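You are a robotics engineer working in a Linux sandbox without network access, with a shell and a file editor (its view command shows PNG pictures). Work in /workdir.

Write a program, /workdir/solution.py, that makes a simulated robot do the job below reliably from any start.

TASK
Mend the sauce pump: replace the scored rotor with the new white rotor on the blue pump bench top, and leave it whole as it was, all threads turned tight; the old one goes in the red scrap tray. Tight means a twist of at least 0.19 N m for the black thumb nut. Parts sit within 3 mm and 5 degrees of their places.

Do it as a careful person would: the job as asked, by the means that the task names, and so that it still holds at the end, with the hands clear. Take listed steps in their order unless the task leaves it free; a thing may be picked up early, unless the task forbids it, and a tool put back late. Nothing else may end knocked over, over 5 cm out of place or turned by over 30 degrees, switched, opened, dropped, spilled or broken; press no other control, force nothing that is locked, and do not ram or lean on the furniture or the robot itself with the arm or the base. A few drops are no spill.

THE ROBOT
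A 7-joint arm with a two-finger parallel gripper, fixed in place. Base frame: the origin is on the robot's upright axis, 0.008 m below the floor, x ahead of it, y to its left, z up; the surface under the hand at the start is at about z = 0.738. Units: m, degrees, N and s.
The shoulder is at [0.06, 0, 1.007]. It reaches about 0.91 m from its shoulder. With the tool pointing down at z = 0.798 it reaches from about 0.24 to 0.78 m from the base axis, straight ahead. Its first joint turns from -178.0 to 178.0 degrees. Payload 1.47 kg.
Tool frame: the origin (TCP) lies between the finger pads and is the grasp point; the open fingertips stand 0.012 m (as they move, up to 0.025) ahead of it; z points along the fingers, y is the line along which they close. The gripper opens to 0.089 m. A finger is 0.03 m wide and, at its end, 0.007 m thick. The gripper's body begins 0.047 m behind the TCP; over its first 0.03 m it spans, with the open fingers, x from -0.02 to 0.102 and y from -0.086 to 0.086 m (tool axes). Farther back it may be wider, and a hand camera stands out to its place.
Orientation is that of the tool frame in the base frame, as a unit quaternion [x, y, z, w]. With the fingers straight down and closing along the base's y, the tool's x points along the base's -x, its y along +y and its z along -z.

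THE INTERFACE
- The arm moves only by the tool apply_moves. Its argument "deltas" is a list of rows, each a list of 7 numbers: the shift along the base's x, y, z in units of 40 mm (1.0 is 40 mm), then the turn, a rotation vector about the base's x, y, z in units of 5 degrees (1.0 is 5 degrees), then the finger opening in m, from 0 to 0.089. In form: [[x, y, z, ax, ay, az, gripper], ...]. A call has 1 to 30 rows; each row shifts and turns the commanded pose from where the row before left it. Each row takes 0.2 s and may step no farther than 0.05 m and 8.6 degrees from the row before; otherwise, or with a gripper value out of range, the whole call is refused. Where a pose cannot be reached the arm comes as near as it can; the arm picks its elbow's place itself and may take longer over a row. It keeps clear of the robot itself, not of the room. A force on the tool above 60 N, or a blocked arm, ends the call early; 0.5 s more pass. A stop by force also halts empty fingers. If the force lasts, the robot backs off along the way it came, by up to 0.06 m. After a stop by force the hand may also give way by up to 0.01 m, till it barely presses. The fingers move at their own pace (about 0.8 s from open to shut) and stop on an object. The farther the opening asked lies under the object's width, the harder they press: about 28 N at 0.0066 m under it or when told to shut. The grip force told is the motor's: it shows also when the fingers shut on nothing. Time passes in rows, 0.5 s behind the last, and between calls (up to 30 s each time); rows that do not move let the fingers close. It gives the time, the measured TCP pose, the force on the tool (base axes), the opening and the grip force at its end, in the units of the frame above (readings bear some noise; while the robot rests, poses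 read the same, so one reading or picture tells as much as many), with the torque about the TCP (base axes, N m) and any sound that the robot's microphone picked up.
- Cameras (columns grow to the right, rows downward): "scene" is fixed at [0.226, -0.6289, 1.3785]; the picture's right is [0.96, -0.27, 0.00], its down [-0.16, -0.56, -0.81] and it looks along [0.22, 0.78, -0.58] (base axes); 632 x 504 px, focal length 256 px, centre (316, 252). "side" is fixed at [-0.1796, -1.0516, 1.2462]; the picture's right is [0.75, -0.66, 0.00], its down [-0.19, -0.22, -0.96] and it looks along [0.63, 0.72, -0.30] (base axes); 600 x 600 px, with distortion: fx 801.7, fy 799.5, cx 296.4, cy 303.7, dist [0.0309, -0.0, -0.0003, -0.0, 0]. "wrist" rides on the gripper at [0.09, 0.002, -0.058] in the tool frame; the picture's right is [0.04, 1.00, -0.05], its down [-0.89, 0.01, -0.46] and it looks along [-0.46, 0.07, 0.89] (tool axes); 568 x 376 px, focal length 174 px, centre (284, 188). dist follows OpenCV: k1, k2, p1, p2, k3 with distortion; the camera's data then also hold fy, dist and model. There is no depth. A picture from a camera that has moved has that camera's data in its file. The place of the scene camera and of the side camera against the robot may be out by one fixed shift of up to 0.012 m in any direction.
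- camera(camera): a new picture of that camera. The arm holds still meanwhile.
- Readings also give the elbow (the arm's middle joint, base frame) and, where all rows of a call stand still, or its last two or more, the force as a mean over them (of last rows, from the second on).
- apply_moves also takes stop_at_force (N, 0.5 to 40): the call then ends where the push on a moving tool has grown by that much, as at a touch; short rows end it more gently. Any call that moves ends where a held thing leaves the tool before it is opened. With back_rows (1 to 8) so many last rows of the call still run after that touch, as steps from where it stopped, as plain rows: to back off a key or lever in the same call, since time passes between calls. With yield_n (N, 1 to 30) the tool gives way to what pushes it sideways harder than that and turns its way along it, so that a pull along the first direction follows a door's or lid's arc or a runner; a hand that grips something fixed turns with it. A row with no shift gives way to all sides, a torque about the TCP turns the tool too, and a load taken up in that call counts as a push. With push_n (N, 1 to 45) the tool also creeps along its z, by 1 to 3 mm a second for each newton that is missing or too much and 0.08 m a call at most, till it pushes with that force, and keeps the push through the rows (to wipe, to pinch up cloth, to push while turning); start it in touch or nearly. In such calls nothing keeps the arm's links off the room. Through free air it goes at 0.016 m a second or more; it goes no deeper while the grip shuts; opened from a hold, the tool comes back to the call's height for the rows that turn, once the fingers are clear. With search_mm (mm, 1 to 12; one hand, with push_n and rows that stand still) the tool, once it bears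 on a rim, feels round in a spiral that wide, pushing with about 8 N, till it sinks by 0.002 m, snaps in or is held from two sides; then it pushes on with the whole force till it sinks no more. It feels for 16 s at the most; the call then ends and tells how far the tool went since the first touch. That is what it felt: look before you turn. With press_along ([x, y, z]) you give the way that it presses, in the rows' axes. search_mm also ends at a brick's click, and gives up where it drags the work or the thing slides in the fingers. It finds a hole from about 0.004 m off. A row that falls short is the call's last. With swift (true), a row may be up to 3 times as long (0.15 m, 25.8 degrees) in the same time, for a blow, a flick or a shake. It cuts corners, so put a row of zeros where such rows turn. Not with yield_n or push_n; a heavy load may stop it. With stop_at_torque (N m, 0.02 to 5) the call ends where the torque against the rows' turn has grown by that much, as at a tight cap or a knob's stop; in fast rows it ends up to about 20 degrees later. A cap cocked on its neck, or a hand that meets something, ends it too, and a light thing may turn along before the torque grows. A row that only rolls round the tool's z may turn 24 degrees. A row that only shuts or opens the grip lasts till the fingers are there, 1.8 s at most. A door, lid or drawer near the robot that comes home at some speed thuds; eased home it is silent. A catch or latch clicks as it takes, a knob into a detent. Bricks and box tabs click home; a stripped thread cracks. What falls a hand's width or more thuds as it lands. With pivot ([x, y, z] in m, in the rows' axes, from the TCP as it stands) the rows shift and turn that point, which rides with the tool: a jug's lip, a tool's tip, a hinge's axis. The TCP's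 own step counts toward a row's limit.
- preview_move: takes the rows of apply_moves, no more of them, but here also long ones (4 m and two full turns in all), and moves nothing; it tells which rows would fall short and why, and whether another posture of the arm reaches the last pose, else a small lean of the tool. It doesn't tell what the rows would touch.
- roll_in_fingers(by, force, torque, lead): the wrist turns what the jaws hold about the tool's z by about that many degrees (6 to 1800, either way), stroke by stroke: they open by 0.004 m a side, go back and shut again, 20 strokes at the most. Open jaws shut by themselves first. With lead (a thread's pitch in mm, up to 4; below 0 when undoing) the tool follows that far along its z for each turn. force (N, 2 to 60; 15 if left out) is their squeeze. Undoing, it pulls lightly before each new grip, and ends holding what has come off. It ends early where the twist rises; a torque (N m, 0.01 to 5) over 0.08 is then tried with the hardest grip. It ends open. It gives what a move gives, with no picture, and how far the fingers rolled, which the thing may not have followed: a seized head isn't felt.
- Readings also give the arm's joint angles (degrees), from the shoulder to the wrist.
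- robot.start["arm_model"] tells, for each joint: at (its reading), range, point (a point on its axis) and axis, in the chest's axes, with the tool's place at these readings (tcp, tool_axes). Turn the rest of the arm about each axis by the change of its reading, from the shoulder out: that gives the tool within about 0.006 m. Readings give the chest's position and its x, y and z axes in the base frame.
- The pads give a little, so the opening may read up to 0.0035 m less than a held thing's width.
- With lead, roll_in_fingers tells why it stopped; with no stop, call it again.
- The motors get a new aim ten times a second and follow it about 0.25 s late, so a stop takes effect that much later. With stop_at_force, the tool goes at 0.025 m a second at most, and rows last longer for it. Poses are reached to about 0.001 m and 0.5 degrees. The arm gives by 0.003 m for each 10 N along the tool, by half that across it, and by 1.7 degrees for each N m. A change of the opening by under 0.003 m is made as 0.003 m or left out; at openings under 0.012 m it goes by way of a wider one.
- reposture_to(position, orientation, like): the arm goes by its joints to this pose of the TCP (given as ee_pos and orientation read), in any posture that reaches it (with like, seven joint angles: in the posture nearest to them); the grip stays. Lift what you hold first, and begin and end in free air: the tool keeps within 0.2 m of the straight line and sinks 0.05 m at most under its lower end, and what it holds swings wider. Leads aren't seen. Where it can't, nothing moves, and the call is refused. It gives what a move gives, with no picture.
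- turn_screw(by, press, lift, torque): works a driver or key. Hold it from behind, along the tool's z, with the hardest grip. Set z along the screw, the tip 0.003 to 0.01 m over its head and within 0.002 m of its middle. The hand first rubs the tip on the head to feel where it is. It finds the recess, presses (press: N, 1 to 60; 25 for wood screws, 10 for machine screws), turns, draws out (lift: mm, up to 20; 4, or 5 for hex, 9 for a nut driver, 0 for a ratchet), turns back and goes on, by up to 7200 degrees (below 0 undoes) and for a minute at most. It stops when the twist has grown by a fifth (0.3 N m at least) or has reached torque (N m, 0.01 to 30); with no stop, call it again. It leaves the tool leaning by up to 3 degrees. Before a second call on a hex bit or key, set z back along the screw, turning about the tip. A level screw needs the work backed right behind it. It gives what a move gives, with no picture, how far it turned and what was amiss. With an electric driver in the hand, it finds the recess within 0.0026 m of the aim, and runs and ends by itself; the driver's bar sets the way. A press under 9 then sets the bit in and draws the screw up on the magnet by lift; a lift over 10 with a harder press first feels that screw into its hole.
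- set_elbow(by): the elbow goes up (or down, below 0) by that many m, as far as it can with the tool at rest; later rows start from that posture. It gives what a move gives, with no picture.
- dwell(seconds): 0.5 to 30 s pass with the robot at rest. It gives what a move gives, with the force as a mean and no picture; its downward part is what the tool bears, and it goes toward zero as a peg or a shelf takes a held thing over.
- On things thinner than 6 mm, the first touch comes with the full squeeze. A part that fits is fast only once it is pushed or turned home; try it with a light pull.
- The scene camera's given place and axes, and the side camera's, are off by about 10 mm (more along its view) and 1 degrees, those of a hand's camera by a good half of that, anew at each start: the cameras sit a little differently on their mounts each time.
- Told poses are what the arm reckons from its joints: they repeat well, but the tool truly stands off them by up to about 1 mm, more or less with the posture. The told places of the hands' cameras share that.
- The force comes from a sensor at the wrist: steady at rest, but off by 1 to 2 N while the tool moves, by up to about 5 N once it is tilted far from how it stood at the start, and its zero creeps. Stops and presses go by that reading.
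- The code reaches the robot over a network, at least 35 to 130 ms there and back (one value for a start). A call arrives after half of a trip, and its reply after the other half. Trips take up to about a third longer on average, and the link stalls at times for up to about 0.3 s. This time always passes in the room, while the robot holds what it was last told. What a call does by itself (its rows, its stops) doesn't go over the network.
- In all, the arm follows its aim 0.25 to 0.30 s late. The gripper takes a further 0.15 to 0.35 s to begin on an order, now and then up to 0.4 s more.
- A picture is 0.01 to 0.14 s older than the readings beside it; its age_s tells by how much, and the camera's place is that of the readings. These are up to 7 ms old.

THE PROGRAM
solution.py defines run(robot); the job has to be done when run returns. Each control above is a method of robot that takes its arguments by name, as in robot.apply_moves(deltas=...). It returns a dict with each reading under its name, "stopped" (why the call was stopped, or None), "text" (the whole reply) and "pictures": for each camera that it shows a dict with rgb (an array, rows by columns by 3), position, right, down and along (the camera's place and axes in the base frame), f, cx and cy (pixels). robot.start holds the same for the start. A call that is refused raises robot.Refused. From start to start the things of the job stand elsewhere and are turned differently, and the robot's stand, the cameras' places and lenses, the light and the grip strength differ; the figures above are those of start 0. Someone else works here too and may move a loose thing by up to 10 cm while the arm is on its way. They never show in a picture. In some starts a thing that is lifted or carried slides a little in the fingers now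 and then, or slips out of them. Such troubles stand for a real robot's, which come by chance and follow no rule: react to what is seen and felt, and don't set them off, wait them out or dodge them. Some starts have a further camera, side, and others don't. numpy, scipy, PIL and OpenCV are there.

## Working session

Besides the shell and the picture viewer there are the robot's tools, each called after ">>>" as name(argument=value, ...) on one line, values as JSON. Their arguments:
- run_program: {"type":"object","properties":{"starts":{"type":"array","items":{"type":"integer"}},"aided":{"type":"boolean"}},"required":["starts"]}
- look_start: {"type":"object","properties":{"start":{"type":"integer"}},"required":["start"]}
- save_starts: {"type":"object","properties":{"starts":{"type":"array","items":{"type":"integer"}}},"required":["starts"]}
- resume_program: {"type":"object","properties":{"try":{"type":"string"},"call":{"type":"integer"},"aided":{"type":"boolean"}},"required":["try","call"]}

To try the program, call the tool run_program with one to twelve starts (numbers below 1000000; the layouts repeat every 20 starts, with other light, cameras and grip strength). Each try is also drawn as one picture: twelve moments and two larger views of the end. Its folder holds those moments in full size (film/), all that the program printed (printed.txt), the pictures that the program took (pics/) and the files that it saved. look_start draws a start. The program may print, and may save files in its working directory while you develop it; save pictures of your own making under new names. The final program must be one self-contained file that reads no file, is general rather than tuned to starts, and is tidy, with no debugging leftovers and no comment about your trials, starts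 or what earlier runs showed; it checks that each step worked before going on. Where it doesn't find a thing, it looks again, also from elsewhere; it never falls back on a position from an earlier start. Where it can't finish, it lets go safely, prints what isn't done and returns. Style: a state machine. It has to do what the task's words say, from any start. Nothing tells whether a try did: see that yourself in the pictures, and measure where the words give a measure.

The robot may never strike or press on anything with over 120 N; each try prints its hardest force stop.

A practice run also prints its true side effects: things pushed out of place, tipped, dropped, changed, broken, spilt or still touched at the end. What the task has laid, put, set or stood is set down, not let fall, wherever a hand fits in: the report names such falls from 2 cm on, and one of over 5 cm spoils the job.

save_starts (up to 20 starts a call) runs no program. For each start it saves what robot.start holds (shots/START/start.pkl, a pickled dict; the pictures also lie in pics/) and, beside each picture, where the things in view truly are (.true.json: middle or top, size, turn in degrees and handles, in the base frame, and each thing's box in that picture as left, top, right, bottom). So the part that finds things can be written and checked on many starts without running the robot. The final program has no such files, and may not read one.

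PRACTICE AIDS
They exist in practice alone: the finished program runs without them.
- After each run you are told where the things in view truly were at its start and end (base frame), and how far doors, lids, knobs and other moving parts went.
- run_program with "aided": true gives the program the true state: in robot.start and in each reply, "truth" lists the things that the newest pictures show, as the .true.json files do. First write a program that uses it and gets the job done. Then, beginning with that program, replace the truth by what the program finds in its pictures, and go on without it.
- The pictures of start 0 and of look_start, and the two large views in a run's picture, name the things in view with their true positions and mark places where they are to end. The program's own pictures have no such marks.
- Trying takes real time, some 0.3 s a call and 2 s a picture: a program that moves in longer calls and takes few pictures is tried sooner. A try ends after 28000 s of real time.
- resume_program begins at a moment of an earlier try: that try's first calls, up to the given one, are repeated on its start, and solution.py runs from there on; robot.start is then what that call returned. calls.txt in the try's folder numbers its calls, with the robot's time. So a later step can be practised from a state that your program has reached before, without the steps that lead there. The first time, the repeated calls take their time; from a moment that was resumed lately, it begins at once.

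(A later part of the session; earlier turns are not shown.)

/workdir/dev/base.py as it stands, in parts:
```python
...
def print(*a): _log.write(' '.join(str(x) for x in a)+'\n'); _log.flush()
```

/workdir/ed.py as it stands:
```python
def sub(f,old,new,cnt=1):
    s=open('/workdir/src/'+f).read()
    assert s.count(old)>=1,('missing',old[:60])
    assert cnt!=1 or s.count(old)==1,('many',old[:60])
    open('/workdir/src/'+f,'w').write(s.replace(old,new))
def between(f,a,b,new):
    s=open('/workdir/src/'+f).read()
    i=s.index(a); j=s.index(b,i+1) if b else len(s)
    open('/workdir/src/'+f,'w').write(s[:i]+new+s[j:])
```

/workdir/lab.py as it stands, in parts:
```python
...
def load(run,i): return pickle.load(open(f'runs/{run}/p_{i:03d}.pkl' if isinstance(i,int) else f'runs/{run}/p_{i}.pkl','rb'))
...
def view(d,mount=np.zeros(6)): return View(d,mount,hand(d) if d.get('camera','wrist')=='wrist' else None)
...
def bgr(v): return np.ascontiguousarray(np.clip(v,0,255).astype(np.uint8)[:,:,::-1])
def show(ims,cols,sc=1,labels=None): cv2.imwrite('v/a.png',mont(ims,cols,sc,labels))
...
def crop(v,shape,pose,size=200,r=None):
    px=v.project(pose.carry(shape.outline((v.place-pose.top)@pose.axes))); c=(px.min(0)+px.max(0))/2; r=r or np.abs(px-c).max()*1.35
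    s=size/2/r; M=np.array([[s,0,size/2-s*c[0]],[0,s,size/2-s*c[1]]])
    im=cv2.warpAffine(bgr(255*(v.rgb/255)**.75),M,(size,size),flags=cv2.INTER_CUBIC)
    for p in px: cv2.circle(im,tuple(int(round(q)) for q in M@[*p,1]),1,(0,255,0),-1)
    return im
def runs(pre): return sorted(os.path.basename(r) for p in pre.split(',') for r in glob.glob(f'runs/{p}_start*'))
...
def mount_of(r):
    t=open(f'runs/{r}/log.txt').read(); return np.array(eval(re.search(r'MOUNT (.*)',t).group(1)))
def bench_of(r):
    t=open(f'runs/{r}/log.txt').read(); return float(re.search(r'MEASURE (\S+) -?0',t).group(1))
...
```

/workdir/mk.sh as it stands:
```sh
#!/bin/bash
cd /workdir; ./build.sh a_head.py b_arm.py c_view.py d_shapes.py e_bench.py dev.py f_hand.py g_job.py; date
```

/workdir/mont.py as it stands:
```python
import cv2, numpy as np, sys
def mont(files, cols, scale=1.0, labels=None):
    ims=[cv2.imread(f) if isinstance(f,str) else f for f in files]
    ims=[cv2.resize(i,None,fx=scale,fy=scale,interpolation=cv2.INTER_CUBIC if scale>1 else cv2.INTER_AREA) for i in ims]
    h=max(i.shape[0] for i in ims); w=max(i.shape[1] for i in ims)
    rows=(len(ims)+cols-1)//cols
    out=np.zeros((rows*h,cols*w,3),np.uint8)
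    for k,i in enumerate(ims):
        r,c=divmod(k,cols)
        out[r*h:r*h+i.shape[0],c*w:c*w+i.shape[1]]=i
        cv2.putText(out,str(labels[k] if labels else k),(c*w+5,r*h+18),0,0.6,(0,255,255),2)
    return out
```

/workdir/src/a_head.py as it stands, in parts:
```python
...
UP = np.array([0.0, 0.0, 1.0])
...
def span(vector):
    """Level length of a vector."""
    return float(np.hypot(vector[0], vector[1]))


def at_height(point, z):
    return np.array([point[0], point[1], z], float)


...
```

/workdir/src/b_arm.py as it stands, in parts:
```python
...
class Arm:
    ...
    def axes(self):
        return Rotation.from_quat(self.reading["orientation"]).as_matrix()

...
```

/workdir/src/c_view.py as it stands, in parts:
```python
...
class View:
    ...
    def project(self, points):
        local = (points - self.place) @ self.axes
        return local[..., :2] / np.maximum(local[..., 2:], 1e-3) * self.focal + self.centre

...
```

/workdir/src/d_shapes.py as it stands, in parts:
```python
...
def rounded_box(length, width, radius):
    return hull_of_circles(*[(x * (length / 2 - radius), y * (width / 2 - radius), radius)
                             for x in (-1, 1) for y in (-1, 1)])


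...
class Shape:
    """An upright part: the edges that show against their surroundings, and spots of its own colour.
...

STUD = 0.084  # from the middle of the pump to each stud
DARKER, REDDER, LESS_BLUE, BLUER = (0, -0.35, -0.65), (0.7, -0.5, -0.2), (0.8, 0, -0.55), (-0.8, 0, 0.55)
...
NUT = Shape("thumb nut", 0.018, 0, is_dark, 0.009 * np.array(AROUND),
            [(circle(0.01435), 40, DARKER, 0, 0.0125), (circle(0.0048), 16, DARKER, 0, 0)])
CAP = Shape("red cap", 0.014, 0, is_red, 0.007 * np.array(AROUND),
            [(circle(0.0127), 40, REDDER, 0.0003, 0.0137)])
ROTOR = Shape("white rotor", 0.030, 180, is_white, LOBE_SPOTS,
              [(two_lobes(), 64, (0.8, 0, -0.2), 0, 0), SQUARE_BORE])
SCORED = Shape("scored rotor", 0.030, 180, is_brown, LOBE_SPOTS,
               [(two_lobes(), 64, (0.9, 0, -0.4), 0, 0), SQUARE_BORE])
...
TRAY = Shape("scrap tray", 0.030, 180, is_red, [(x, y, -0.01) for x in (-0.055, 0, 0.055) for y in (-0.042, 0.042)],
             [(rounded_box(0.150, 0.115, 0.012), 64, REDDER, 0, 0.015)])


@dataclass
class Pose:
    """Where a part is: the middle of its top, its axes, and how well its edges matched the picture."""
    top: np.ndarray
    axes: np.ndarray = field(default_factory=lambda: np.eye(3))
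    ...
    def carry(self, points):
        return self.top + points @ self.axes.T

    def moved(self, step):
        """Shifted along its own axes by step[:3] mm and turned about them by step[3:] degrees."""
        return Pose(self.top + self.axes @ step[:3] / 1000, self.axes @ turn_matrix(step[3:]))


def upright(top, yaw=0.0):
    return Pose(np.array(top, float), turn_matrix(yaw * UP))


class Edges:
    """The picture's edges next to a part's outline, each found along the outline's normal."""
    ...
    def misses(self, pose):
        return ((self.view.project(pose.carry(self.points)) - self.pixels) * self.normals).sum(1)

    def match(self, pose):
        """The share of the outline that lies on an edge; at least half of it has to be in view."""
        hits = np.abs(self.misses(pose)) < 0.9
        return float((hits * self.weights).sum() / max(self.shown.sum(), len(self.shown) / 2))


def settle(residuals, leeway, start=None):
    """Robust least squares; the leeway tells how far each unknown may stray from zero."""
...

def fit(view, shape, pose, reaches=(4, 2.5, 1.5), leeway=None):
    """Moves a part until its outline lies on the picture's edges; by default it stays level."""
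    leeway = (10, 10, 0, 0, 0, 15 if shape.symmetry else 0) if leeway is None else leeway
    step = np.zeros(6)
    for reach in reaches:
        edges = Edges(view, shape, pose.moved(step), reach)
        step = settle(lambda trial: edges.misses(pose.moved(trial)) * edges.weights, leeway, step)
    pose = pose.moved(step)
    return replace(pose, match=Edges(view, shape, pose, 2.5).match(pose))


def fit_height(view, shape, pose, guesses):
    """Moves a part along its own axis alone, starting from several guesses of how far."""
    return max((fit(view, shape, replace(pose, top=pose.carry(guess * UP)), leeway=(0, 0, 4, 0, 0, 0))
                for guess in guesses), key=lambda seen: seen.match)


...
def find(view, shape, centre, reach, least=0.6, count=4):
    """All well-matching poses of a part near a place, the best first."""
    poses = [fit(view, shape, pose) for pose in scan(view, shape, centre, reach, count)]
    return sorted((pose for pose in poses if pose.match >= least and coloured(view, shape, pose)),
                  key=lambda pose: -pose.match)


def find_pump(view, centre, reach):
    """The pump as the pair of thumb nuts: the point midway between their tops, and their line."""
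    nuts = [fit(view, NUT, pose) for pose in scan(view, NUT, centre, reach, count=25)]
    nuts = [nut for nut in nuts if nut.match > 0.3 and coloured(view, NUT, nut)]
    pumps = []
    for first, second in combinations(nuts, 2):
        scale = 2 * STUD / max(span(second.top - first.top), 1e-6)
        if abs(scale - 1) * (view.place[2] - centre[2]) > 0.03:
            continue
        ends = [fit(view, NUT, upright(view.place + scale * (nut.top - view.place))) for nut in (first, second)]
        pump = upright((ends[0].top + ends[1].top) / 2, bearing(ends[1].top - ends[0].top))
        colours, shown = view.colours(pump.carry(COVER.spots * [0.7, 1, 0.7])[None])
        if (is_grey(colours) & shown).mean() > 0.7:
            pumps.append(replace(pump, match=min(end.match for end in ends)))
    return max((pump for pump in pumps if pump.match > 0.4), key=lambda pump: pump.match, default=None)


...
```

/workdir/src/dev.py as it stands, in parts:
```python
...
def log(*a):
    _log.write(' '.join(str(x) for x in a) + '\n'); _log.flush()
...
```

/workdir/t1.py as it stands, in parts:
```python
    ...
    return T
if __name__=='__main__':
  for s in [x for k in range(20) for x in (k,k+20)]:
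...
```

```bash
cd /workdir && ./mk.sh && for r in runs/01[789]_*; do if grep -q "slipped out" $r/log.txt 2>/dev/null; then echo == $r; grep -B6 "slipped out" $r/log.txt | cut -c1-210 | grep -v PIC; fi; done | head -90; ls runs/020_start74 | head -8; cat lab.py ed.py
```

```text
1444 ../solution.py
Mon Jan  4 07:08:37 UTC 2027
== runs/017_start54
#172 t336 shift<grip_in_pump<pull_caps<work [639.7   7.1 860.3] F [0.6 0.1 0.5] Tz 0.0 op 42.3/0 yaw 96.6 lean 0.3 J3 34 J7 97 {'stop_at_force': 6} 
#173 t338 jaws<close_on<grip_in_pump<pull_caps [640.    7.1 860.5] F [1.1 0.1 0.4] Tz 0.0 op 25.7/28 yaw 96.6 lean 0.3 J3 34 J7 97  
#174 t340 shift<draw_out<pull_caps<work [639.6   7.4 885.6] F [0.4 0.2 0.2] Tz 0.0 op 25.7/28 yaw 96.6 lean 0.2 J3 35 J7 96 {'stop_at_force': 40} heard: pop
#175 t341 go<rise<draw_out<pull_caps [639.7   7.7 921.2] F [0.4 0.  0.1] Tz -0.01 op 25.7/28 yaw 96.6 lean 0.3 J3 35 J7 95  
#176 t343 go<travel<set_down<park [ 517.1 -129.6  921.1] F [0.4 0.1 0.1] Tz 0.01 op 21.9/1 yaw 96.6 lean 0.3 J3 34 J7 70  
#177 t344 go<set_down<park<pull_caps [ 516.9 -129.6  916.4] F [0.6 0.  0.4] Tz 0.01 op 0.0/22 yaw 96.6 lean 0.1 J3 34 J7 70  heard: thud | stopped in row 1: the held thing left the tool; the commanded pose is n
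PRINT Could not pull the red caps off: the red cap slipped out of the fingers.
== runs/018_start57
#141 t256 shift<grip_in_pump<lift_cover<work [522.1 448.8 863.7] F [ 0.   0.3 -0.2] Tz 0.01 op 53.6/0 yaw -50.3 lean 0.2 J3 42 J7 -68 {'stop_at_force': 6} 
#142 t258 jaws<close_on<grip_in_pump<lift_cover [521.9 448.8 863.9] F [-0.1  0.1  0.2] Tz -0.01 op 34.8/28 yaw -50.2 lean 0.2 J3 42 J7 -68  
#143 t259 shift<draw_out<lift_cover<work [522.5 448.7 886.9] F [-0.1 -0.1 -7.2] Tz 0.01 op 34.8/28 yaw -50.2 lean 0.2 J3 43 J7 -69 {'stop_at_force': 14} 
#144 t260 go<rise<draw_out<lift_cover [521.8 448.7 920.2] F [-0.5 -0.1 -7.8] Tz 0.01 op 34.8/28 yaw -50.2 lean 0.2 J3 44 J7 -70  
#145 t264 go<travel<set_down<park [353.9 578.7 920.6] F [ 0.9  0.2 -7.5] Tz 0.0 op 34.8/28 yaw -140.6 lean 0.2 J3 31 J7 34  
#146 t265 go<set_down<park<lift_cover [352.2 578.3 842.9] F [ 0.   0.  -0.3] Tz 0.0 op 0.0/19 yaw -140.4 lean 0.3 J3 29 J7 36  heard: thud | stopped in row 5: the held thing left the tool; the commanded pose is
PRINT Could not take the cover off: the cover slipped out of the fingers.
== runs/019_start63
#148 t285 jaws<close_on<take_out<pull_caps [ 393.3 -480.6  853.7] F [ 1.  -0.8  0.6] Tz 0.0 op 25.5/28 yaw 51.4 lean 0.2 J3 -14 J7 68  
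#149 t287 shift<take_out<pull_caps<work [ 393.1 -480.   878.7] F [ 0.2 -0.2  0.2] Tz 0.0 op 25.5/28 yaw 51.4 lean 0.1 J3 -15 J7 68 {'stop_at_force': 40} heard: pop
#150 t288 go<rise<travel<hover [ 393.  -480.6  910.4] F [ 0.2 -0.3 -0.1] Tz -0.01 op 25.5/28 yaw 51.4 lean 0.1 J3 -15 J7 68  
#151 t290 go<travel<hover<park [ 277.8 -368.   910.4] F [ 0.1 -0.3  0.5] Tz 0.0 op 25.5/28 yaw 51.1 lean 0.2 J3 -19 J7 71  
#152 t291 go<hover<park<pull_caps [ 279.1 -368.7  841.3] F [ 0.4 -0.1  0.3] Tz 0.01 op 0.0/23 yaw 51.1 lean 0.0 J3 -19 J7 68  heard: thud | stopped in row 4: the held thing left the tool; the commanded pose is 
#153 t293 check_hold<go<hover<park [ 279.1 -368.6  841.3] F [ 0.3 -0.1  0.4] Tz 0.01 op 0.0/23 yaw 51.1 lean 0.0 J3 -19 J7 68 {'seconds': 1.0} 
PRINT Could not pull the red caps off: the red cap slipped out of the fingers.
== runs/019_start65
#68 t123 jaws<close_on<regrip<take_nut_off [ 439.6 -497.4  861. ] F [-0.6  1.3  0.9] Tz 0.01 op 29.1/28 yaw 7.0 lean 0.2 J3 -26 J7 110  
#69 t126 take_nut_off<unscrew<work [ 440.1 -497.4  861.5] F [1.6 2.3 0.4] Tz 0.0 op 29.1/28 yaw -112.2 lean 0.8 J3 18 J7 -113  
#70 t128 shift<is_threaded<take_nut_off<unscrew [ 439.  -498.5  870. ] F [ 0.1 -0.4  0. ] Tz 0.01 op 29.1/27 yaw -112.7 lean 0.7 J3 18 J7 -113 {'stop_at_force': 4} 
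#71 t129 go<rise<travel<hover [ 439.2 -498.1  905. ] F [ 0.1 -0.5  0.2] Tz 0.01 op 29.1/28 yaw -112.7 lean 0.2 J3 18 J7 -114  
#72 t130 go<travel<hover<park [ 506.7 -434.5  904.5] F [ 0.2 -0.7  0.1] Tz 0.01 op 0.0/22 yaw -138.4 lean 0.2 J3 15 J7 -80  heard: thud | stopped in row 4: the held thing left the tool; the commanded pose is no
#73 t132 check_hold<go<travel<hover [ 506.3 -434.4  904.6] F [ 0.2 -0.3  0.2] Tz 0.01 op 0.0/21 yaw -138.4 lean 0.2 J3 15 J7 -81 {'seconds': 1.0} 
PRINT Could not take the thumb nuts off: the thumb nut slipped out of the fingers.
== runs/019_start67
#135 t262 jaws<close_on<take_out<lift_cover [508.  386.9 859.6] F [ 0.4 -0.1  0.3] Tz -0.03 op 34.8/28 yaw 141.0 lean 0.1 J3 -0 J7 80  
#136 t264 shift<take_out<lift_cover<work [507.6 386.3 881.5] F [ 0.1 -0.2 -4.5] Tz 0.0 op 34.8/28 yaw 140.8 lean 0.1 J3 -0 J7 80 {'stop_at_force': 16} 
#137 t265 go<rise<travel<hover [507.8 386.9 911.2] F [ 0.5 -0.2 -3.6] Tz 0.01 op 34.8/28 yaw 140.8 lean 0.2 J3 -0 J7 80  
#138 t268 go<travel<hover<park [256.6 396.7 910.5] F [ 0.3 -0.4 -4.6] Tz 0.01 op 34.8/28 yaw 140.8 lean 0.3 J3 9 J7 102  
#139 t269 go<hover<park<lift_cover [257.3 396.8 854.7] F [ 0.4 -0.2 -0.3] Tz 0.01 op 0.0/22 yaw 140.8 lean 0.3 J3 10 J7 103  heard: thud | stopped in row 4: the held thing left the tool; the commanded pose is n
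#140 t270 check_hold<go<hover<park [257.4 396.6 855. ] F [ 0.4 -0.  -0. ] Tz 0.0 op 0.0/23 yaw 140.8 lean 0.3 J3 10 J7 103 {'seconds': 1.0} 
PRINT Could not take the cover off: the cover slipped out of the fingers.
--
#180 t337 go<take_out<scrap_old<work [525.7 372.1 858.4] F [ 0.  -0.3  0. ] Tz -0.01 op 39.2/0 yaw 140.8 lean 0.0 J3 -12 J7 73  
#181 t338 shift<take_out<scrap_old<work [525.2 372.  836.3] F [-0.1  0.   0.3] Tz 0.0 op 39.2/0 yaw 140.8 lean 0.0 J3 -12 J7 73 {'stop_at_force': 6} 
#182 t340 jaws<close_on<take_out<scrap_old [525.2 372.1 836.2] F [0.3 0.1 0.2] Tz 0.0 op 28.9/28 yaw 140.8 lean 0.0 J3 -12 J7 73  
#183 t342 shift<take_out<scrap_old<work [525.  371.9 876.2] F [ 0.3 -0.3 -0.6] Tz 0.0 op 28.9/28 yaw 140.8 lean 0.0 J3 -12 J7 73 {'stop_at_force': 12} 
#184 t343 go<rise<travel<hover [525.6 372.1 910.7] F [ 0.2 -0.4  0. ] Tz 0.0 op 28.9/0 yaw 140.8 lean 0.0 J3 -13 J7 74  
#185 t345 check_hold<go<rise<travel [525.9 371.9 910.9] F [ 0.3 -0.2  0. ] Tz 0.0 op 0.0/22 yaw 140.8 lean 0.0 J3 -13 J7 74 {'seconds': 1.0} 
PRINT Could not put the scored rotor in the scrap tray: the scored rotor slipped out of the fingers.
== runs/019_start73
#167 t315 go<travel<take_out<scrap_old [324.3 562.5 919.5] F [0.4 0.  0.3] Tz 0.0 op 38.8/0 yaw -42.9 lean 0.2 J3 28 J7 -62  
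#168 t316 go<take_out<scrap_old<work [323.4 563.  867.2] F [0.1 0.  0.3] Tz -0.01 op 38.8/0 yaw -43.1 lean 0.3 J3 28 J7 -61  
#169 t318 shift<take_out<scrap_old<work [323.4 562.3 844.8] F [ 0.1 -0.1  0.4] Tz 0.0 op 38.8/0 yaw -43.1 lean 0.3 J3 25 J7 -62 {'stop_at_force': 6} 
#170 t319 jaws<close_on<take_out<scrap_old [323.4 562.4 845.1] F [0.  0.  0.5] Tz 0.0 op 28.8/28 yaw -43.1 lean 0.1 J3 25 J7 -62  
#171 t322 shift<take_out<scrap_old<work [323.8 562.4 867.2] F [0.6 1.  0.2] Tz -0.04 op 8.0/28 yaw -43.1 lean 0.3 J3 26 J7 -62 {'stop_at_force': 12} stopped in row 7: the held thing left the tool; the commanded
#172 t323 check_hold<shift<take_out<scrap_old [323.8 562.4 867.2] F [0.3 0.  0.5] Tz -0.03 op 8.0/28 yaw -43.1 lean 0.3 J3 26 J7 -62 {'seconds': 1.0} 
PRINT Could not put the scored rotor in the scrap tray: the scored rotor slipped out of the fingers.
calls.txt
film.png
log.txt
map.npz
p_001.pkl
p_002.pkl
p_003.pkl
p_004.pkl
import pickle,glob,json,sys,cv2,numpy as np,os
from mont import mont
_src=''.join(open(f'/workdir/src/{n}').read() for n in ['a_head.py','b_arm.py','c_view.py','d_shapes.py'] if os.path.exists(f'/workdir/src/{n}'))
exec(_src)
np.set_printoptions(suppress=True,linewidth=200,precision=4)
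def load(run,i): return pickle.load(open(f'runs/{run}/p_{i:03d}.pkl' if isinstance(i,int) else f'runs/{run}/p_{i}.pkl','rb'))
def hand(d): return (np.array(d['ee_pos']),Rotation.from_quat(d['orientation']).as_matrix(),d['opening'])
def view(d,mount=np.zeros(6)): return View(d,mount,hand(d) if d.get('camera','wrist')=='wrist' else None)
def tr(d,name): return [t for t in d['truth'] if t['name']==name]
def bgr(v): return np.ascontiguousarray(np.clip(v,0,255).astype(np.uint8)[:,:,::-1])
def show(ims,cols,sc=1,labels=None): cv2.imwrite('v/a.png',mont(ims,cols,sc,labels))
def draw(v,shape,pose,im=None,sc=1,col=(0,255,0)):
    px=v.project(pose.carry(shape.outline((v.place-pose.top)@pose.axes)))
    for p in px: cv2.circle(im,tuple(int(round(q)) for q in (p+.5)*sc-.5),1,col,-1)
    return im
def crop(v,shape,pose,size=200,r=None):
    px=v.project(pose.carry(shape.outline((v.place-pose.top)@pose.axes))); c=(px.min(0)+px.max(0))/2; r=r or np.abs(px-c).max()*1.35
    s=size/2/r; M=np.array([[s,0,size/2-s*c[0]],[0,s,size/2-s*c[1]]])
    im=cv2.warpAffine(bgr(255*(v.rgb/255)**.75),M,(size,size),flags=cv2.INTER_CUBIC)
    for p in px: cv2.circle(im,tuple(int(round(q)) for q in M@[*p,1]),1,(0,255,0),-1)
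    return im
def runs(pre): return sorted(os.path.basename(r) for p in pre.split(',') for r in glob.glob(f'runs/{p}_start*'))
import re
def mount_of(r):
    t=open(f'runs/{r}/log.txt').read(); return np.array(eval(re.search(r'MOUNT (.*)',t).group(1)))
def bench_of(r):
    t=open(f'runs/{r}/log.txt').read(); return float(re.search(r'MEASURE (\S+) -?0',t).group(1))
def pics(r,where):
    out=[]
    for f in sorted(glob.glob(f'runs/{r}/p_*.pkl')):
        d=pickle.load(open(f,'rb'))
        if re.search(where,d['where']): d['n']=int(f[-7:-4]); out.append(d)
    return out
NAMES={'black thumb nut':NUT,'red rotor cap':CAP,'pump cover':COVER,'white rotor':ROTOR,'scored rotor':SCORED}
ABOVE={NUT:.0095,CAP:.013,COVER:.0125,ROTOR:.01,SCORED:.01}
def held_truth(d):
    p,R,_=hand(d); t=min([t for t in d['truth'] if t['name'] in NAMES],key=lambda t:np.linalg.norm(np.array(t['centre'])-p)); return t,NAMES[t['name']]
def sub(f,old,new,cnt=1):
    s=open('/workdir/src/'+f).read()
    assert s.count(old)>=1,('missing',old[:60])
    assert cnt!=1 or s.count(old)==1,('many',old[:60])
    open('/workdir/src/'+f,'w').write(s.replace(old,new))
def between(f,a,b,new):
    s=open('/workdir/src/'+f).read()
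    i=s.index(a); j=s.index(b,i+1) if b else len(s)
    open('/workdir/src/'+f,'w').write(s[:i]+new+s[j:])
```

```bash
cd /workdir && cat src/x_drop.py && grep -h ^DROP runs/020_*/log.txt | cut -c1-200 | head -50; du -sh runs
```

```text
import random as _random, os as _os
class Exp(Job):
    def drop(self, target):
        arm, part = self.arm, self.held
        rnd = _random.Random(_os.getcwd() + str(self.robot.calls) + str(arm.position))
        name = {NUT: 'black thumb nut', CAP: 'red rotor cap', COVER: 'pump cover', SCORED: 'scored rotor'}[part.shape]
        mode = rnd.choice(['up', 'out', 'out', 'back', 'back'])
        if part.shape is COVER and rnd.random() < 0.6: mode = 'up'
        home = self.level(arm.aim, CARRY)
        self.held = None
        if mode == 'up':
            a, b = arm.aim, home; k = rnd.uniform(0, 1)
        else:
            arm.go(home); far = self.level(target, CARRY)
            if mode == 'back':
                arm.go(far); a, b = far, home; k = rnd.uniform(0.1, 0.9)
            else:
                a, b = home, far; k = rnd.uniform(0.0, 0.6)
        n = int(np.ceil(np.linalg.norm(b - a) / 0.03)); k = int(k * n)
        rows = [((b - a) / n, np.zeros(3), part.width + 0.003 if k <= i < k + 3 else 0.0) for i in range(n)]
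        rows += [(np.zeros(3), np.zeros(3), part.width + 0.003)] * max(0, k + 3 - n)
        rows = rows[:k + 4]
        try: arm.send(rows)
        except Trouble: pass
        arm.jaws(part.room); arm.send(arm.still(6))
        at = arm.position
        self.rise()
        for wrist in (0, 90, -90):
            self.look_down(at, 0.27, wrist)
        ts = [t for t in self.robot.truth if t['name'] == name]
        known = [p.pose.top for p in self.parts if p is not part and p.shape is part.shape and p.pose is not None]
        ts = [t for t in ts if all(span(np.array(t['centre']) - q) > 0.012 for q in known)]
        if not ts:
            log('DROP', name, mode, 'UNSEEN'); part.pose = None; return
        t = min(ts, key=lambda t: span(np.array(t['centre']) - at))
        c = np.array(t['centre'])
        log('DROP', name, mode, 'hand', ((at - self.pump.top) @ self.pump.axes * 1000).round(), 'part', ((c - self.pump.top) @ self.pump.axes * 1000).round(), 'tilt', t.get('tilt'), 'pic', self.robot.n + 1)
        if arm.radius(c) < 0.75 and c[2] > self.bench - 0.02:
            for wrist in (-100, 0, 100):
                self.confirm_view(c, wrist)
        part.pose = upright(c + part.shape.height / 2 * UP, t['yaw'])
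        if part.shape is COVER and c[2] > self.bench + 0.05:
            if t.get('tilt', 0) < 4 and span(c - self.pump.top) < 0.003:
                part.seated = True; self.skip = True
            else:
                raise SystemExit
    def confirm_view(self, c, wrist):
        self.travel(c, self.arm.yaw_for(c, wrist), 0.19, grip=self.arm.WIDE, rest=2); self.look()
    def park(self):
        part = self.held
        if part.shape is COVER and (getattr(self, 'skip', False) or _random.Random(str(self.arm.position)).random() < 0.5):
            return Job.park(self)
        spots = self.map.free_spots(part.shape, self.arm.yaw, self.others(part), self.arm.position)
        self.drop([s for s in spots if 0.33 < self.arm.radius(s) < 0.66][0])
    def lift_cover(self):
        Job.lift_cover(self)
        return State.LIFT_COVER if self.cover.seated else State.INSPECT
    def scrap_old(self):
        self.take_out(self.old, 0.04, 12); self.drop(self.tray.top); return State.DONE
    def recover(self):
        return State.DONE


def run(robot):
    try: Exp(Spy(robot)).work()
    except SystemExit: pass
DROP black thumb nut back hand [-84.   1. 180.] part [-313.   45.    9.] tilt 0 pic 17
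DROP black thumb nut out hand [125. -91. 180.] part [ 1909. -1790.  -715.] tilt 90 pic 24
DROP pump cover up hand [ -1.   0. 180.] part [ -0.  -0. 106.] tilt 0 pic 27
DROP red rotor cap out hand [  13. -152.  180.] part [-57. -92.   7.] tilt 0 pic 36
DROP red rotor cap out UNSEEN
DROP scored rotor out hand [183.  16. 180.] part [166. -72.  15.] tilt 180 pic 45
DROP black thumb nut up hand [-85.  -0. 180.] part [-84.   0. 118.] tilt 0 pic 17
DROP black thumb nut out hand [112. -97. 180.] part [115. -34.  10.] tilt 6 pic 24
DROP red rotor cap out hand [ -16. -126.  180.] part [-143. -145.   13.] tilt 86 pic 33
DROP red rotor cap back hand [ 24.  -0. 180.] part [ 24. -26.  80.] tilt 90 pic 39
DROP black thumb nut back hand [-84.   0. 180.] part [-60. -11. 110.] tilt 180 pic 17
DROP black thumb nut back hand [ 85.  -0. 179.] part [129. -42.   9.] tilt 180 pic 24
DROP pump cover out hand [-173.  -21.  180.] part [-161.  -16.   14.] tilt 4 pic 30
DROP red rotor cap back hand [-24.   1. 180.] part [108. 109.   7.] tilt 180 pic 38
DROP red rotor cap out hand [  -1. -149.  179.] part [ 40. -98.   7.] tilt 0 pic 44
DROP scored rotor up hand [ 23.  -0. 179.] part [23.  0. 81.] tilt 0 pic 50
DROP black thumb nut out hand [-182.  -31.  180.] part [-82. -39.  17.] tilt 3 pic 17
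DROP black thumb nut up hand [ 83.  -1. 180.] part [ 84.   1. 118.] tilt 0 pic 24
DROP pump cover up hand [  0.   0. 180.] part [ -1.  10. 120.] tilt 19 pic 30
DROP black thumb nut back hand [-84.   0. 180.] part [-84.   1. 118.] tilt 0 pic 17
DROP black thumb nut up hand [ 84.  -0. 180.] part [ 83.   0. 118.] tilt 0 pic 24
DROP black thumb nut out hand [-177.   -6.  180.] part [-27. -83.  15.] tilt 90 pic 17
DROP black thumb nut back hand [ 84.   1. 180.] part [ 104. -130.   10.] tilt 0 pic 24
DROP pump cover back hand [  0.   0. 180.] part [-26. -26. 116.] tilt 19 pic 30
DROP black thumb nut back hand [-84.   0. 179.] part [-1138.  -194.  -715.] tilt 90 pic 17
DROP black thumb nut out hand [178.  24. 180.] part [128.  20.   9.] tilt 0 pic 21
DROP pump cover up hand [ -0.   0. 180.] part [  0.   0. 107.] tilt 0 pic 27
DROP black thumb nut out UNSEEN
DROP black thumb nut out UNSEEN
DROP red rotor cap back UNSEEN
DROP red rotor cap up UNSEEN
DROP scored rotor out UNSEEN
DROP black thumb nut out hand [-177.   12.  180.] part [-173. -109.   15.] tilt 90 pic 17
DROP black thumb nut out hand [  61. -156.  180.] part [  62. -242.    9.] tilt 180 pic 24
DROP red rotor cap out UNSEEN
DROP red rotor cap back UNSEEN
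DROP scored rotor back hand [ 74.  -9. 180.] part [182. -20.  19.] tilt 0 pic 39
DROP black thumb nut up hand [-85.   0. 180.] part [-83.  -0. 118.] tilt 0 pic 17
DROP black thumb nut back UNSEEN
DROP pump cover out UNSEEN
DROP black thumb nut out hand [-177.   -3.  180.] part [-505.  413.   16.] tilt 90 pic 17
DROP black thumb nut out hand [  62. -102.  180.] part [ 113. -114.   10.] tilt 0 pic 21
DROP red rotor cap back hand [-23.  -1. 180.] part [-12.  24. 109.] tilt 90 pic 30
DROP red rotor cap out hand [   1. -148.  180.] part [   4. -124.    8.] tilt 180 pic 36
DROP scored rotor back UNSEEN
DROP black thumb nut out hand [-180.    4.  181.] part [-264.   51.    9.] tilt 180 pic 17
DROP black thumb nut back UNSEEN
DROP pump cover up UNSEEN
1.3G	runs
```

```bash
cd /workdir && cat > drops.py <<'EOF'
from lab import *
def cases():
    out=[]
    for r in runs('020'):
        t=open(f'runs/{r}/log.txt').read()
        for m in re.finditer(r'DROP (.*?) (up|out|back) hand (\[.*?\]) part (\[.*?\]) tilt (\S+) pic (\d+)',t):
            part=np.array(m.group(4)[1:-1].split(),float)
            if part[2]<-20 or np.hypot(*part[:2])>450: continue
            n=int(m.group(6))
            try: ds=[load(r,i) for i in range(n-3,n+3)]
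            except FileNotFoundError: continue
            if 'confirm' not in ds[-1]['where']: ds=ds[:3]
            d=ds[-1]
            ts=[x for x in ds[2]['truth'] if x['name']==m.group(1)]
            tt=min(ts,key=lambda x:abs(x.get('tilt',0)-float(m.group(5)))+abs(x['centre'][2]-bench_of(r)-part[2]/1e3)*1e3+span(np.array(x['centre'])-d['ee_pos']))
            out.append(dict(run=r,name=m.group(1),part=part,tilt=float(m.group(5)),ds=ds,truth=tt,n=n))
    return out
if __name__=='__main__':
    ims=[];labs=[]
    for k,c in enumerate(cases()):
        d=c['ds'][-2]; v=view(d,mount_of(c['run'])); p=v.project(np.array(c['truth']['centre']))
        r=75 if 'cover' in c['name'] else 35
        s=180/2/r; M=np.array([[s,0,90-s*p[0]],[0,s,90-s*p[1]]])
        ims.append(cv2.warpAffine(bgr(255*(v.rgb/255)**.75),M,(180,180),flags=cv2.INTER_CUBIC)); labs.append(f"{k} t{c['tilt']:.0f} z{c['part'][2]:.0f}")
    show(ims,8,1,labs); print(len(ims))
EOF
python3 drops.py
```

```text
32
```

View /workdir/v/a.png

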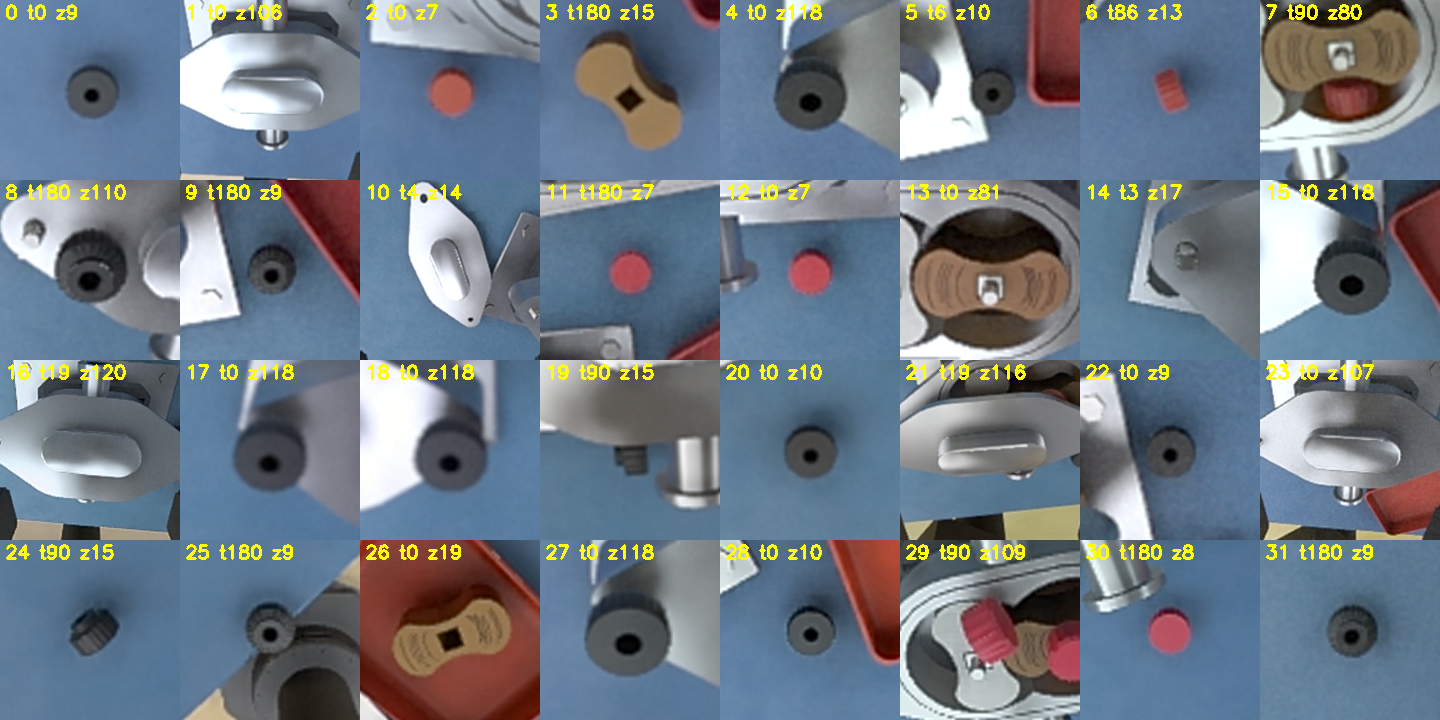

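```bash
cd /workdir && cp -r src src_v2 && python3 - <<'EOF'
from ed import *
sub('d_shapes.py','''STUD = 0.084  #''','''def on_its_side(shape):
    """The shape of a part that lies on its rim or its lobes, with its axis along x."""
    profile = np.abs(shape.points[np.linalg.norm(shape.points, axis=1) > 0.01])
    profile = profile[np.argsort(profile[:, 0])]
    length, height = 2 * profile[:, :2].max(0)
    spots = [(x * shape.height, y * length, -0.2 * height) for x in (-0.2, 0.2) for y in (-0.25, 0, 0.25)]
    lying = Shape(shape.name, height, 180, shape.colour, spots,
                  [(rounded_box(shape.height, length, 0.001), 40, shape.tones[0], 0, 0)])
    bulge = np.maximum(np.interp(np.abs(lying.points[:, 1]), profile[:, 0], profile[:, 1]), 0.1 * height)
    lying.far, lying.near = height / 2 - bulge, height / 2 + bulge
    return lying


STUD = 0.084  #''')
sub('d_shapes.py','''

@dataclass
class Pose:''','''
LYING = {shape: on_its_side(shape) for shape in (NUT, CAP, ROTOR, SCORED)}


@dataclass
class Pose:''')
sub('d_shapes.py',"0, 0.015)])\n\nLYING","0, 0.015)])\nLYING")
between('d_shapes.py','def fit(view','def fit_height','''def fit_views(views, shape, pose, leeway):
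    """Moves a part until its outline lies on the edges in some pictures; the best two of them count."""
    step = np.zeros(6)
    for reach in (4, 2.5, 1.5):
        found = [Edges(view, shape, pose.moved(step), reach) for view in views]
        step = settle(lambda trial: np.concatenate([edges.misses(pose.moved(trial)) * edges.weights
                                                    for edges in found]), leeway, step)
    pose = pose.moved(step)
    return replace(pose, match=np.mean(sorted(Edges(view, shape, pose, 2.5).match(pose) for view in views)[-2:]))


def fit(view, shape, pose):
    """Fits a part to one picture, keeping it level and at its height."""
    return fit_views([view], shape, pose, (10, 10, 0, 0, 0, 15 if shape.symmetry else 0))


''')
sub('d_shapes.py',"max((fit(view, shape, replace(pose, top=pose.carry(guess * UP)), leeway=(0, 0, 4, 0, 0, 0))","max((fit_views([view], shape, replace(pose, top=pose.carry(guess * UP)), (0, 0, 4, 0, 0, 0))")
sub('d_shapes.py','def find_pump(view','''def find_in_space(views, shape, regions):
    """Poses of a part at whatever height, from pairs of pictures. A region is (centre, reach)."""
    sightings = [(view, pose) for view in views for centre, reach in regions
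                 for pose in find(view, shape, centre + shape.height * UP, reach, least=0.35, count=6)]
    tops, poses = [], []
    for (view, pose), (other, other_pose) in combinations(sorted(sightings, key=lambda seen: -seen[1].match), 2):
        rays = np.column_stack([pose.top - view.place, other.place - other_pose.top])
        shares = np.linalg.lstsq(rays, other.place - view.place, rcond=None)[0]
        top = view.place + shares[0] * rays[:, 0]
        meet = np.abs(shares - 1).max() < 0.25 and np.linalg.norm(rays @ shares + view.place - other.place) < 0.006
        if meet and all(np.linalg.norm(top - old) > 0.008 for old in tops):
            tops.append(top)
            poses.append(fit_views(views, shape, replace(pose, top=top), (5, 5, 5, 3, 3, 15 if shape.symmetry else 0)))
    return poses


def find_pump(view''')
EOF
cat > t14.py <<'EOF'
from drops import *
import time
from multiprocessing import Pool
def pump_of(r):
    t=open(f'runs/{r}/log.txt').read(); m=re.search(r'MEASURE (\S+) \S+ (\[.*\]) (\S+)',t); array=np.array
    ns=eval(m.group(2)); return upright(at_height((ns[0]+ns[1])/2,float(m.group(1))),float(m.group(3)))
def one(kc):
    k,c=kc; r=c['run']; pump=pump_of(r); sh=NAMES[c['name']]; out=f"{k} {c['name'][-5:]} t{c['tilt']:.0f} z{c['part'][2]:.0f}"
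    ctr=np.array(c['truth']['centre'])
    for ds,centre,reach in ((c['ds'][:3],np.mean([d['ee_pos'] for d in c['ds'][1:3]],0),0.3),(c['ds'][3:],ctr,0.03)):
        if not ds: continue
        vs=[view(d,mount_of(r)) for d in ds]; t0=time.time()
        regions=[(at_height(centre,pump.top[2]),reach)]+[(pump.top+h*UP,0.1) for h in (0.066,0.1)] if reach>.1 else [(ctr-0.01*UP,reach)]
        twins=[np.array(t['centre']) for t in ds[-1]['truth'] if t['name']==c['name'] and np.linalg.norm(np.array(t['centre'])-ctr)>.005]
        res=[(p.match,s,p) for s in (sh,LYING.get(sh)) if s for p in find_in_space(vs,s,regions) if all(span(p.top-t)>.018 for t in twins)]
        res.sort(key=lambda x:-x[0]); out+=' ||%.0fs'%(time.time()-t0)
        for m,s,p in res[:2]:
            e=(p.carry(-s.height/2*UP)-ctr)*1e3
            out+=f" {'S' if s is sh else 'L'}{m:.2f} {span(e):.1f},{e[2]:.1f} t{np.degrees(np.arccos(p.axes[2,2])):.0f};"
    return out
if __name__=='__main__':
    with Pool(8) as p: print('\n'.join(p.map(one,list(enumerate(cases())))))
EOF
nproc; OMP_NUM_THREADS=1 python3 t14.py
```

```text
2
0 b nut t0 z9 ||13s S1.00 1.3,-1.2 t2; L0.60 4.0,4.6 t6; ||2s S1.00 1.0,-0.5 t1; L0.69 0.9,3.8 t7;
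1 cover t0 z106 ||3s S0.83 0.6,-0.0 t0; ||0s
2 r cap t0 z7 ||6s S0.95 0.7,-3.2 t9; L0.84 0.5,-0.6 t13; ||2s S0.66 1.1,-1.4 t7; L0.66 1.1,1.3 t3;
3 rotor t180 z15 ||2s S1.00 0.4,-0.3 t1; L0.35 3.9,9.0 t7; ||1s S1.00 0.5,-0.1 t0; L0.44 1.9,1.6 t2;
4 b nut t0 z118 ||16s S0.96 0.5,0.0 t2; S0.51 4.1,-9.3 t7; ||2s S0.93 0.3,0.1 t1; L0.60 0.9,3.0 t1;
5 b nut t6 z10 ||14s S0.85 0.7,0.9 t5; L0.72 1.2,3.2 t14; ||2s S0.87 0.8,0.6 t4; L0.59 2.1,3.2 t5;
6 r cap t86 z13 ||5s L0.90 0.3,-0.1 t5; S0.65 0.8,-2.7 t2; ||1s L0.97 0.1,1.4 t5; S0.60 1.8,-3.7 t5;
7 r cap t90 z80 ||7s L0.95 205.9,-67.2 t1; S0.95 208.5,-70.0 t5; ||1s L0.72 0.2,0.7 t3;
8 b nut t180 z110 ||14s S0.95 0.6,-3.3 t4; L0.58 3.0,-0.3 t8; ||3s S0.74 0.6,-4.8 t1; L0.56 0.9,-1.9 t6;
9 b nut t180 z9 ||12s S1.00 0.6,-3.3 t6; L0.91 0.5,-0.6 t11; ||3s S0.96 0.9,-4.2 t3; L0.69 2.0,-2.1 t4;
10 cover t4 z14 ||3s S0.97 0.4,-0.5 t4; ||0s S0.98 0.4,-0.5 t4;
11 r cap t180 z7 ||8s S0.99 2.0,-2.2 t4; L0.87 1.3,3.0 t7; ||1s S0.86 0.8,1.1 t9; L0.74 0.9,6.0 t9;
12 r cap t0 z7 ||4s S1.00 0.5,-1.7 t8; S1.00 0.5,-1.4 t8; ||2s S0.79 0.7,-1.3 t7; S0.79 0.7,-1.2 t6;
13 rotor t0 z81 ||6s S0.82 0.9,0.5 t3; S0.82 0.6,0.2 t1; ||1s S0.82 0.3,0.3 t0;
14 b nut t3 z17 ||17s S0.86 0.7,0.6 t3; L0.72 1.4,6.0 t6; ||1s S0.72 1.0,0.2 t2; L0.42 4.8,-9.0 t2;
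15 b nut t0 z118 ||12s S0.88 0.9,0.4 t0; L0.61 106.6,-38.2 t3; ||2s S0.91 1.0,0.3 t1; L0.46 0.3,4.1 t2;
16 cover t19 z120 ||3s ||0s
17 b nut t0 z118 ||14s S0.94 0.8,-0.2 t1; L0.57 2.3,-3.8 t15; ||3s S0.92 0.6,-0.6 t2; L0.45 1.7,1.8 t2;
18 b nut t0 z118 ||13s S0.94 0.6,-0.5 t2; L0.47 1.8,-24.7 t1; ||2s S0.83 0.8,-0.2 t2; L0.48 0.6,3.0 t6;
19 b nut t90 z15 ||14s L0.77 3.4,-1.2 t9; S0.61 4.1,-4.4 t3; ||2s L0.62 0.4,0.5 t1; S0.47 4.4,-2.9 t1;
20 b nut t0 z10 ||15s S1.00 0.8,-0.3 t2; L0.90 1.2,2.3 t1; ||2s S1.00 0.5,-0.2 t1; L0.57 2.0,3.8 t2;
21 cover t19 z116 ||4s ||0s
22 b nut t0 z9 ||11s S0.86 1.0,2.5 t4; L0.50 60.7,38.5 t8; ||3s S0.93 0.3,0.7 t1; L0.61 0.9,2.3 t3;
23 cover t0 z107 ||4s S0.69 0.9,-0.5 t1; S0.69 0.9,-0.5 t1; ||0s S0.66 0.6,-0.4 t0;
24 b nut t90 z15 ||15s L0.83 1.3,0.6 t6; L0.65 4.0,-2.7 t2; ||1s L0.82 1.1,1.6 t3; S0.53 4.1,-2.0 t5;
25 b nut t180 z9 ||14s S0.83 1.7,-3.3 t8; L0.74 3.7,1.7 t3; ||1s S0.91 1.3,-3.5 t3; L0.75 1.8,-2.2 t1;
26 rotor t0 z19 ||6s S0.91 0.7,1.5 t0; ||1s S0.89 0.5,0.5 t1;
27 b nut t0 z118 ||12s S0.92 1.0,-0.1 t2; L0.50 1.9,4.8 t6; ||1s S0.94 1.0,-0.1 t1; L0.46 0.7,1.5 t4;
28 b nut t0 z10 ||11s S0.97 0.7,-0.7 t3; L0.64 4.0,9.9 t3; ||0s S1.00 0.7,-0.9 t2; L0.74 0.6,1.8 t4;
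29 r cap t90 z109 ||8s L0.97 0.4,-0.5 t1; L0.97 0.3,-0.4 t2; ||1s L0.90 0.6,0.4 t2; S0.51 1.8,-1.0 t11;
30 r cap t180 z8 ||6s S1.00 0.1,-1.8 t2; L0.55 0.3,1.3 t4; ||1s S0.80 0.4,-0.4 t8; L0.68 0.6,2.6 t4;
31 b nut t180 z9 ||10s S1.00 1.9,-4.3 t7; L0.76 2.5,-0.7 t11; ||0s S0.92 1.4,-4.0 t2; L0.66 2.1,-0.8 t3;
```

```bash
cd /workdir && cat > t15.py <<'EOF'
from drops import *
cs=cases(); ims=[]
for k in (2,11,12,30):
    c=cs[k]; ctr=np.array(c['truth']['centre']); print(c['truth'])
    for d in c['ds'][3:]:
        v=view(d,mount_of(c['run'])); p=fit(v,CAP,upright(ctr+0.007*UP)); ims.append(crop(v,CAP,p,220))
        e=Edges(v,CAP,p,2.5); print(k,round(p.match,2),((p.top-ctr)*1e3).round(1),e.misses(p).round(1)[::2], (e.points[::2,2]<-.005)*1)
show(ims,6)
EOF
python3 t15.py
```

```text
{'name': 'red rotor cap', 'centre': [0.539, 0.076, 0.743], 'size': [0.026, 0.026, 0.014], 'yaw': 91.0, 'tilt': 0, 'foot_top_z': [0.736, 0.75]}
2 0.62 [-0.4  0.   7. ] [0.3 0.2 0.9 1.3 1.3 1.4 1.4 1.3 1.2 1.1 0.7 0.1 0.4 0.4 0.3 0.2 0.1 0.2 0.2 0.2] [0 0 1 1 1 1 1 1 1 1 1 0 0 0 0 0 0 0 0 0]
2 0.6 [ 0.5 -0.8  7. ] [ 2.8  2.7  2.2  1.5  0.9  0.1  0.1  0.2  0.2  0.1  0.  -0.3  0.1  0.2  0.6  0.7  1.5  2.2  2.7  2.8] [1 1 1 1 1 0 0 0 0 0 0 0 0 0 0 0 1 1 1 1]
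2 0.65 [-0.8 -0.8  7. ] [0.2 0.2 0.2 0.2 0.3 0.3 0.1 0.2 0.2 0.1 0.1 0.8 0.8 1.4 1.4 1.4 1.6 1.6 1.2 0.9] [0 0 0 0 0 0 0 0 0 0 0 1 1 1 1 1 1 1 1 1]
{'name': 'red rotor cap', 'centre': [0.489, -0.592, 0.736], 'size': [0.026, 0.026, 0.014], 'yaw': -124.0, 'tilt': 180, 'foot_top_z': [0.729, 0.743]}
11 1.0 [-0.5 -0.7  7. ] [0.7 0.6 0.1 0.6 0.3 0.8 0.7 0.2 0.1 0.2 0.5 0.5 0.5 0.5 0.5 0.5 0.2 0.1 0.1 0.6] [1 1 1 1 1 1 1 1 0 0 0 0 0 0 0 0 0 0 0 1]
11 0.75 [-0.5  0.6  7. ] [0.8 0.3 0.1 0.2 0.3 0.6 0.3 0.3 0.3 0.2 0.2 0.2 0.1 0.8 1.  1.1 1.  1.  1.  0.9] [1 1 0 0 0 0 0 0 0 0 0 0 0 1 1 1 1 1 1 1]
11 0.62 [0.5 0.3 7. ] [0.5 0.2 0.2 0.2 0.1 0.1 0.1 0.5 1.1 1.3 1.2 1.2 1.3 1.7 1.4 0.8 0.1 0.2 0.2 0.2] [0 0 0 0 0 0 0 1 1 1 1 1 1 1 1 1 0 0 0 0]
{'name': 'red rotor cap', 'centre': [0.399, -0.393, 0.736], 'size': [0.026, 0.026, 0.014], 'yaw': -143.0, 'tilt': 0, 'foot_top_z': [0.729, 0.743]}
12 1.0 [-0.9  0.3  7. ] [0.7 0.3 0.7 0.3 0.2 0.5 0.2 0.2 0.4 0.5 0.5 0.6 0.7 0.7 0.7 0.4 0.3 0.2 0.3 0.7] [1 1 1 1 1 1 1 0 0 0 0 0 0 0 0 0 0 0 1 1]
12 0.57 [ 0.2 -0.1  7. ] [1.6 0.9 0.2 0.1 0.1 0.1 0.1 0.  0.  0.1 0.1 0.2 0.4 1.6 2.6 3.  3.1 3.1 3.  2.6] [1 1 0 0 0 0 0 0 0 0 0 0 0 1 1 1 1 1 1 1]
12 0.62 [-0.6  0.1  7. ] [0.2 0.1 0.1 0.1 0.1 0.2 0.3 0.6 0.8 1.4 2.1 2.3 2.8 2.6 2.2 1.6 0.5 0.4 0.3 0.2] [0 0 0 0 0 0 0 1 1 1 1 1 1 1 1 1 0 0 0 0]
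{'name': 'red rotor cap', 'centre': [0.292, -0.464, 0.732], 'size': [0.026, 0.026, 0.014], 'yaw': -29.0, 'tilt': 180, 'foot_top_z': [0.725, 0.739]}
30 0.85 [-1.  -0.6  7. ] [ 0.4  0.3  0.3  0.2  0.2  0.2  0.2  0.5  0.6  0.7  1.   1.   1.   0.6  0.6  0.3  0.2 -0.1  0.4  0.5] [1 1 1 1 1 1 1 0 0 0 0 0 0 0 0 0 0 0 1 1]
30 0.57 [ 0.5 -0.3  7. ] [0.9 0.1 0.1 0.1 0.2 0.1 0.1 0.1 0.1 0.1 0.2 0.2 1.  1.7 2.2 2.6 2.8 2.7 1.9 1.6] [1 0 0 0 0 0 0 0 0 0 0 0 1 1 1 1 1 1 1 1]
30 0.72 [ 0.1 -0.4  7. ] [0.5 0.5 0.2 0.2 0.2 0.1 0.2 0.7 0.8 0.9 1.6 1.7 1.8 1.7 1.4 0.8 0.2 0.2 0.2 0.2] [0 0 0 0 0 0 1 1 1 1 1 1 1 1 1 1 0 0 0 0]
```

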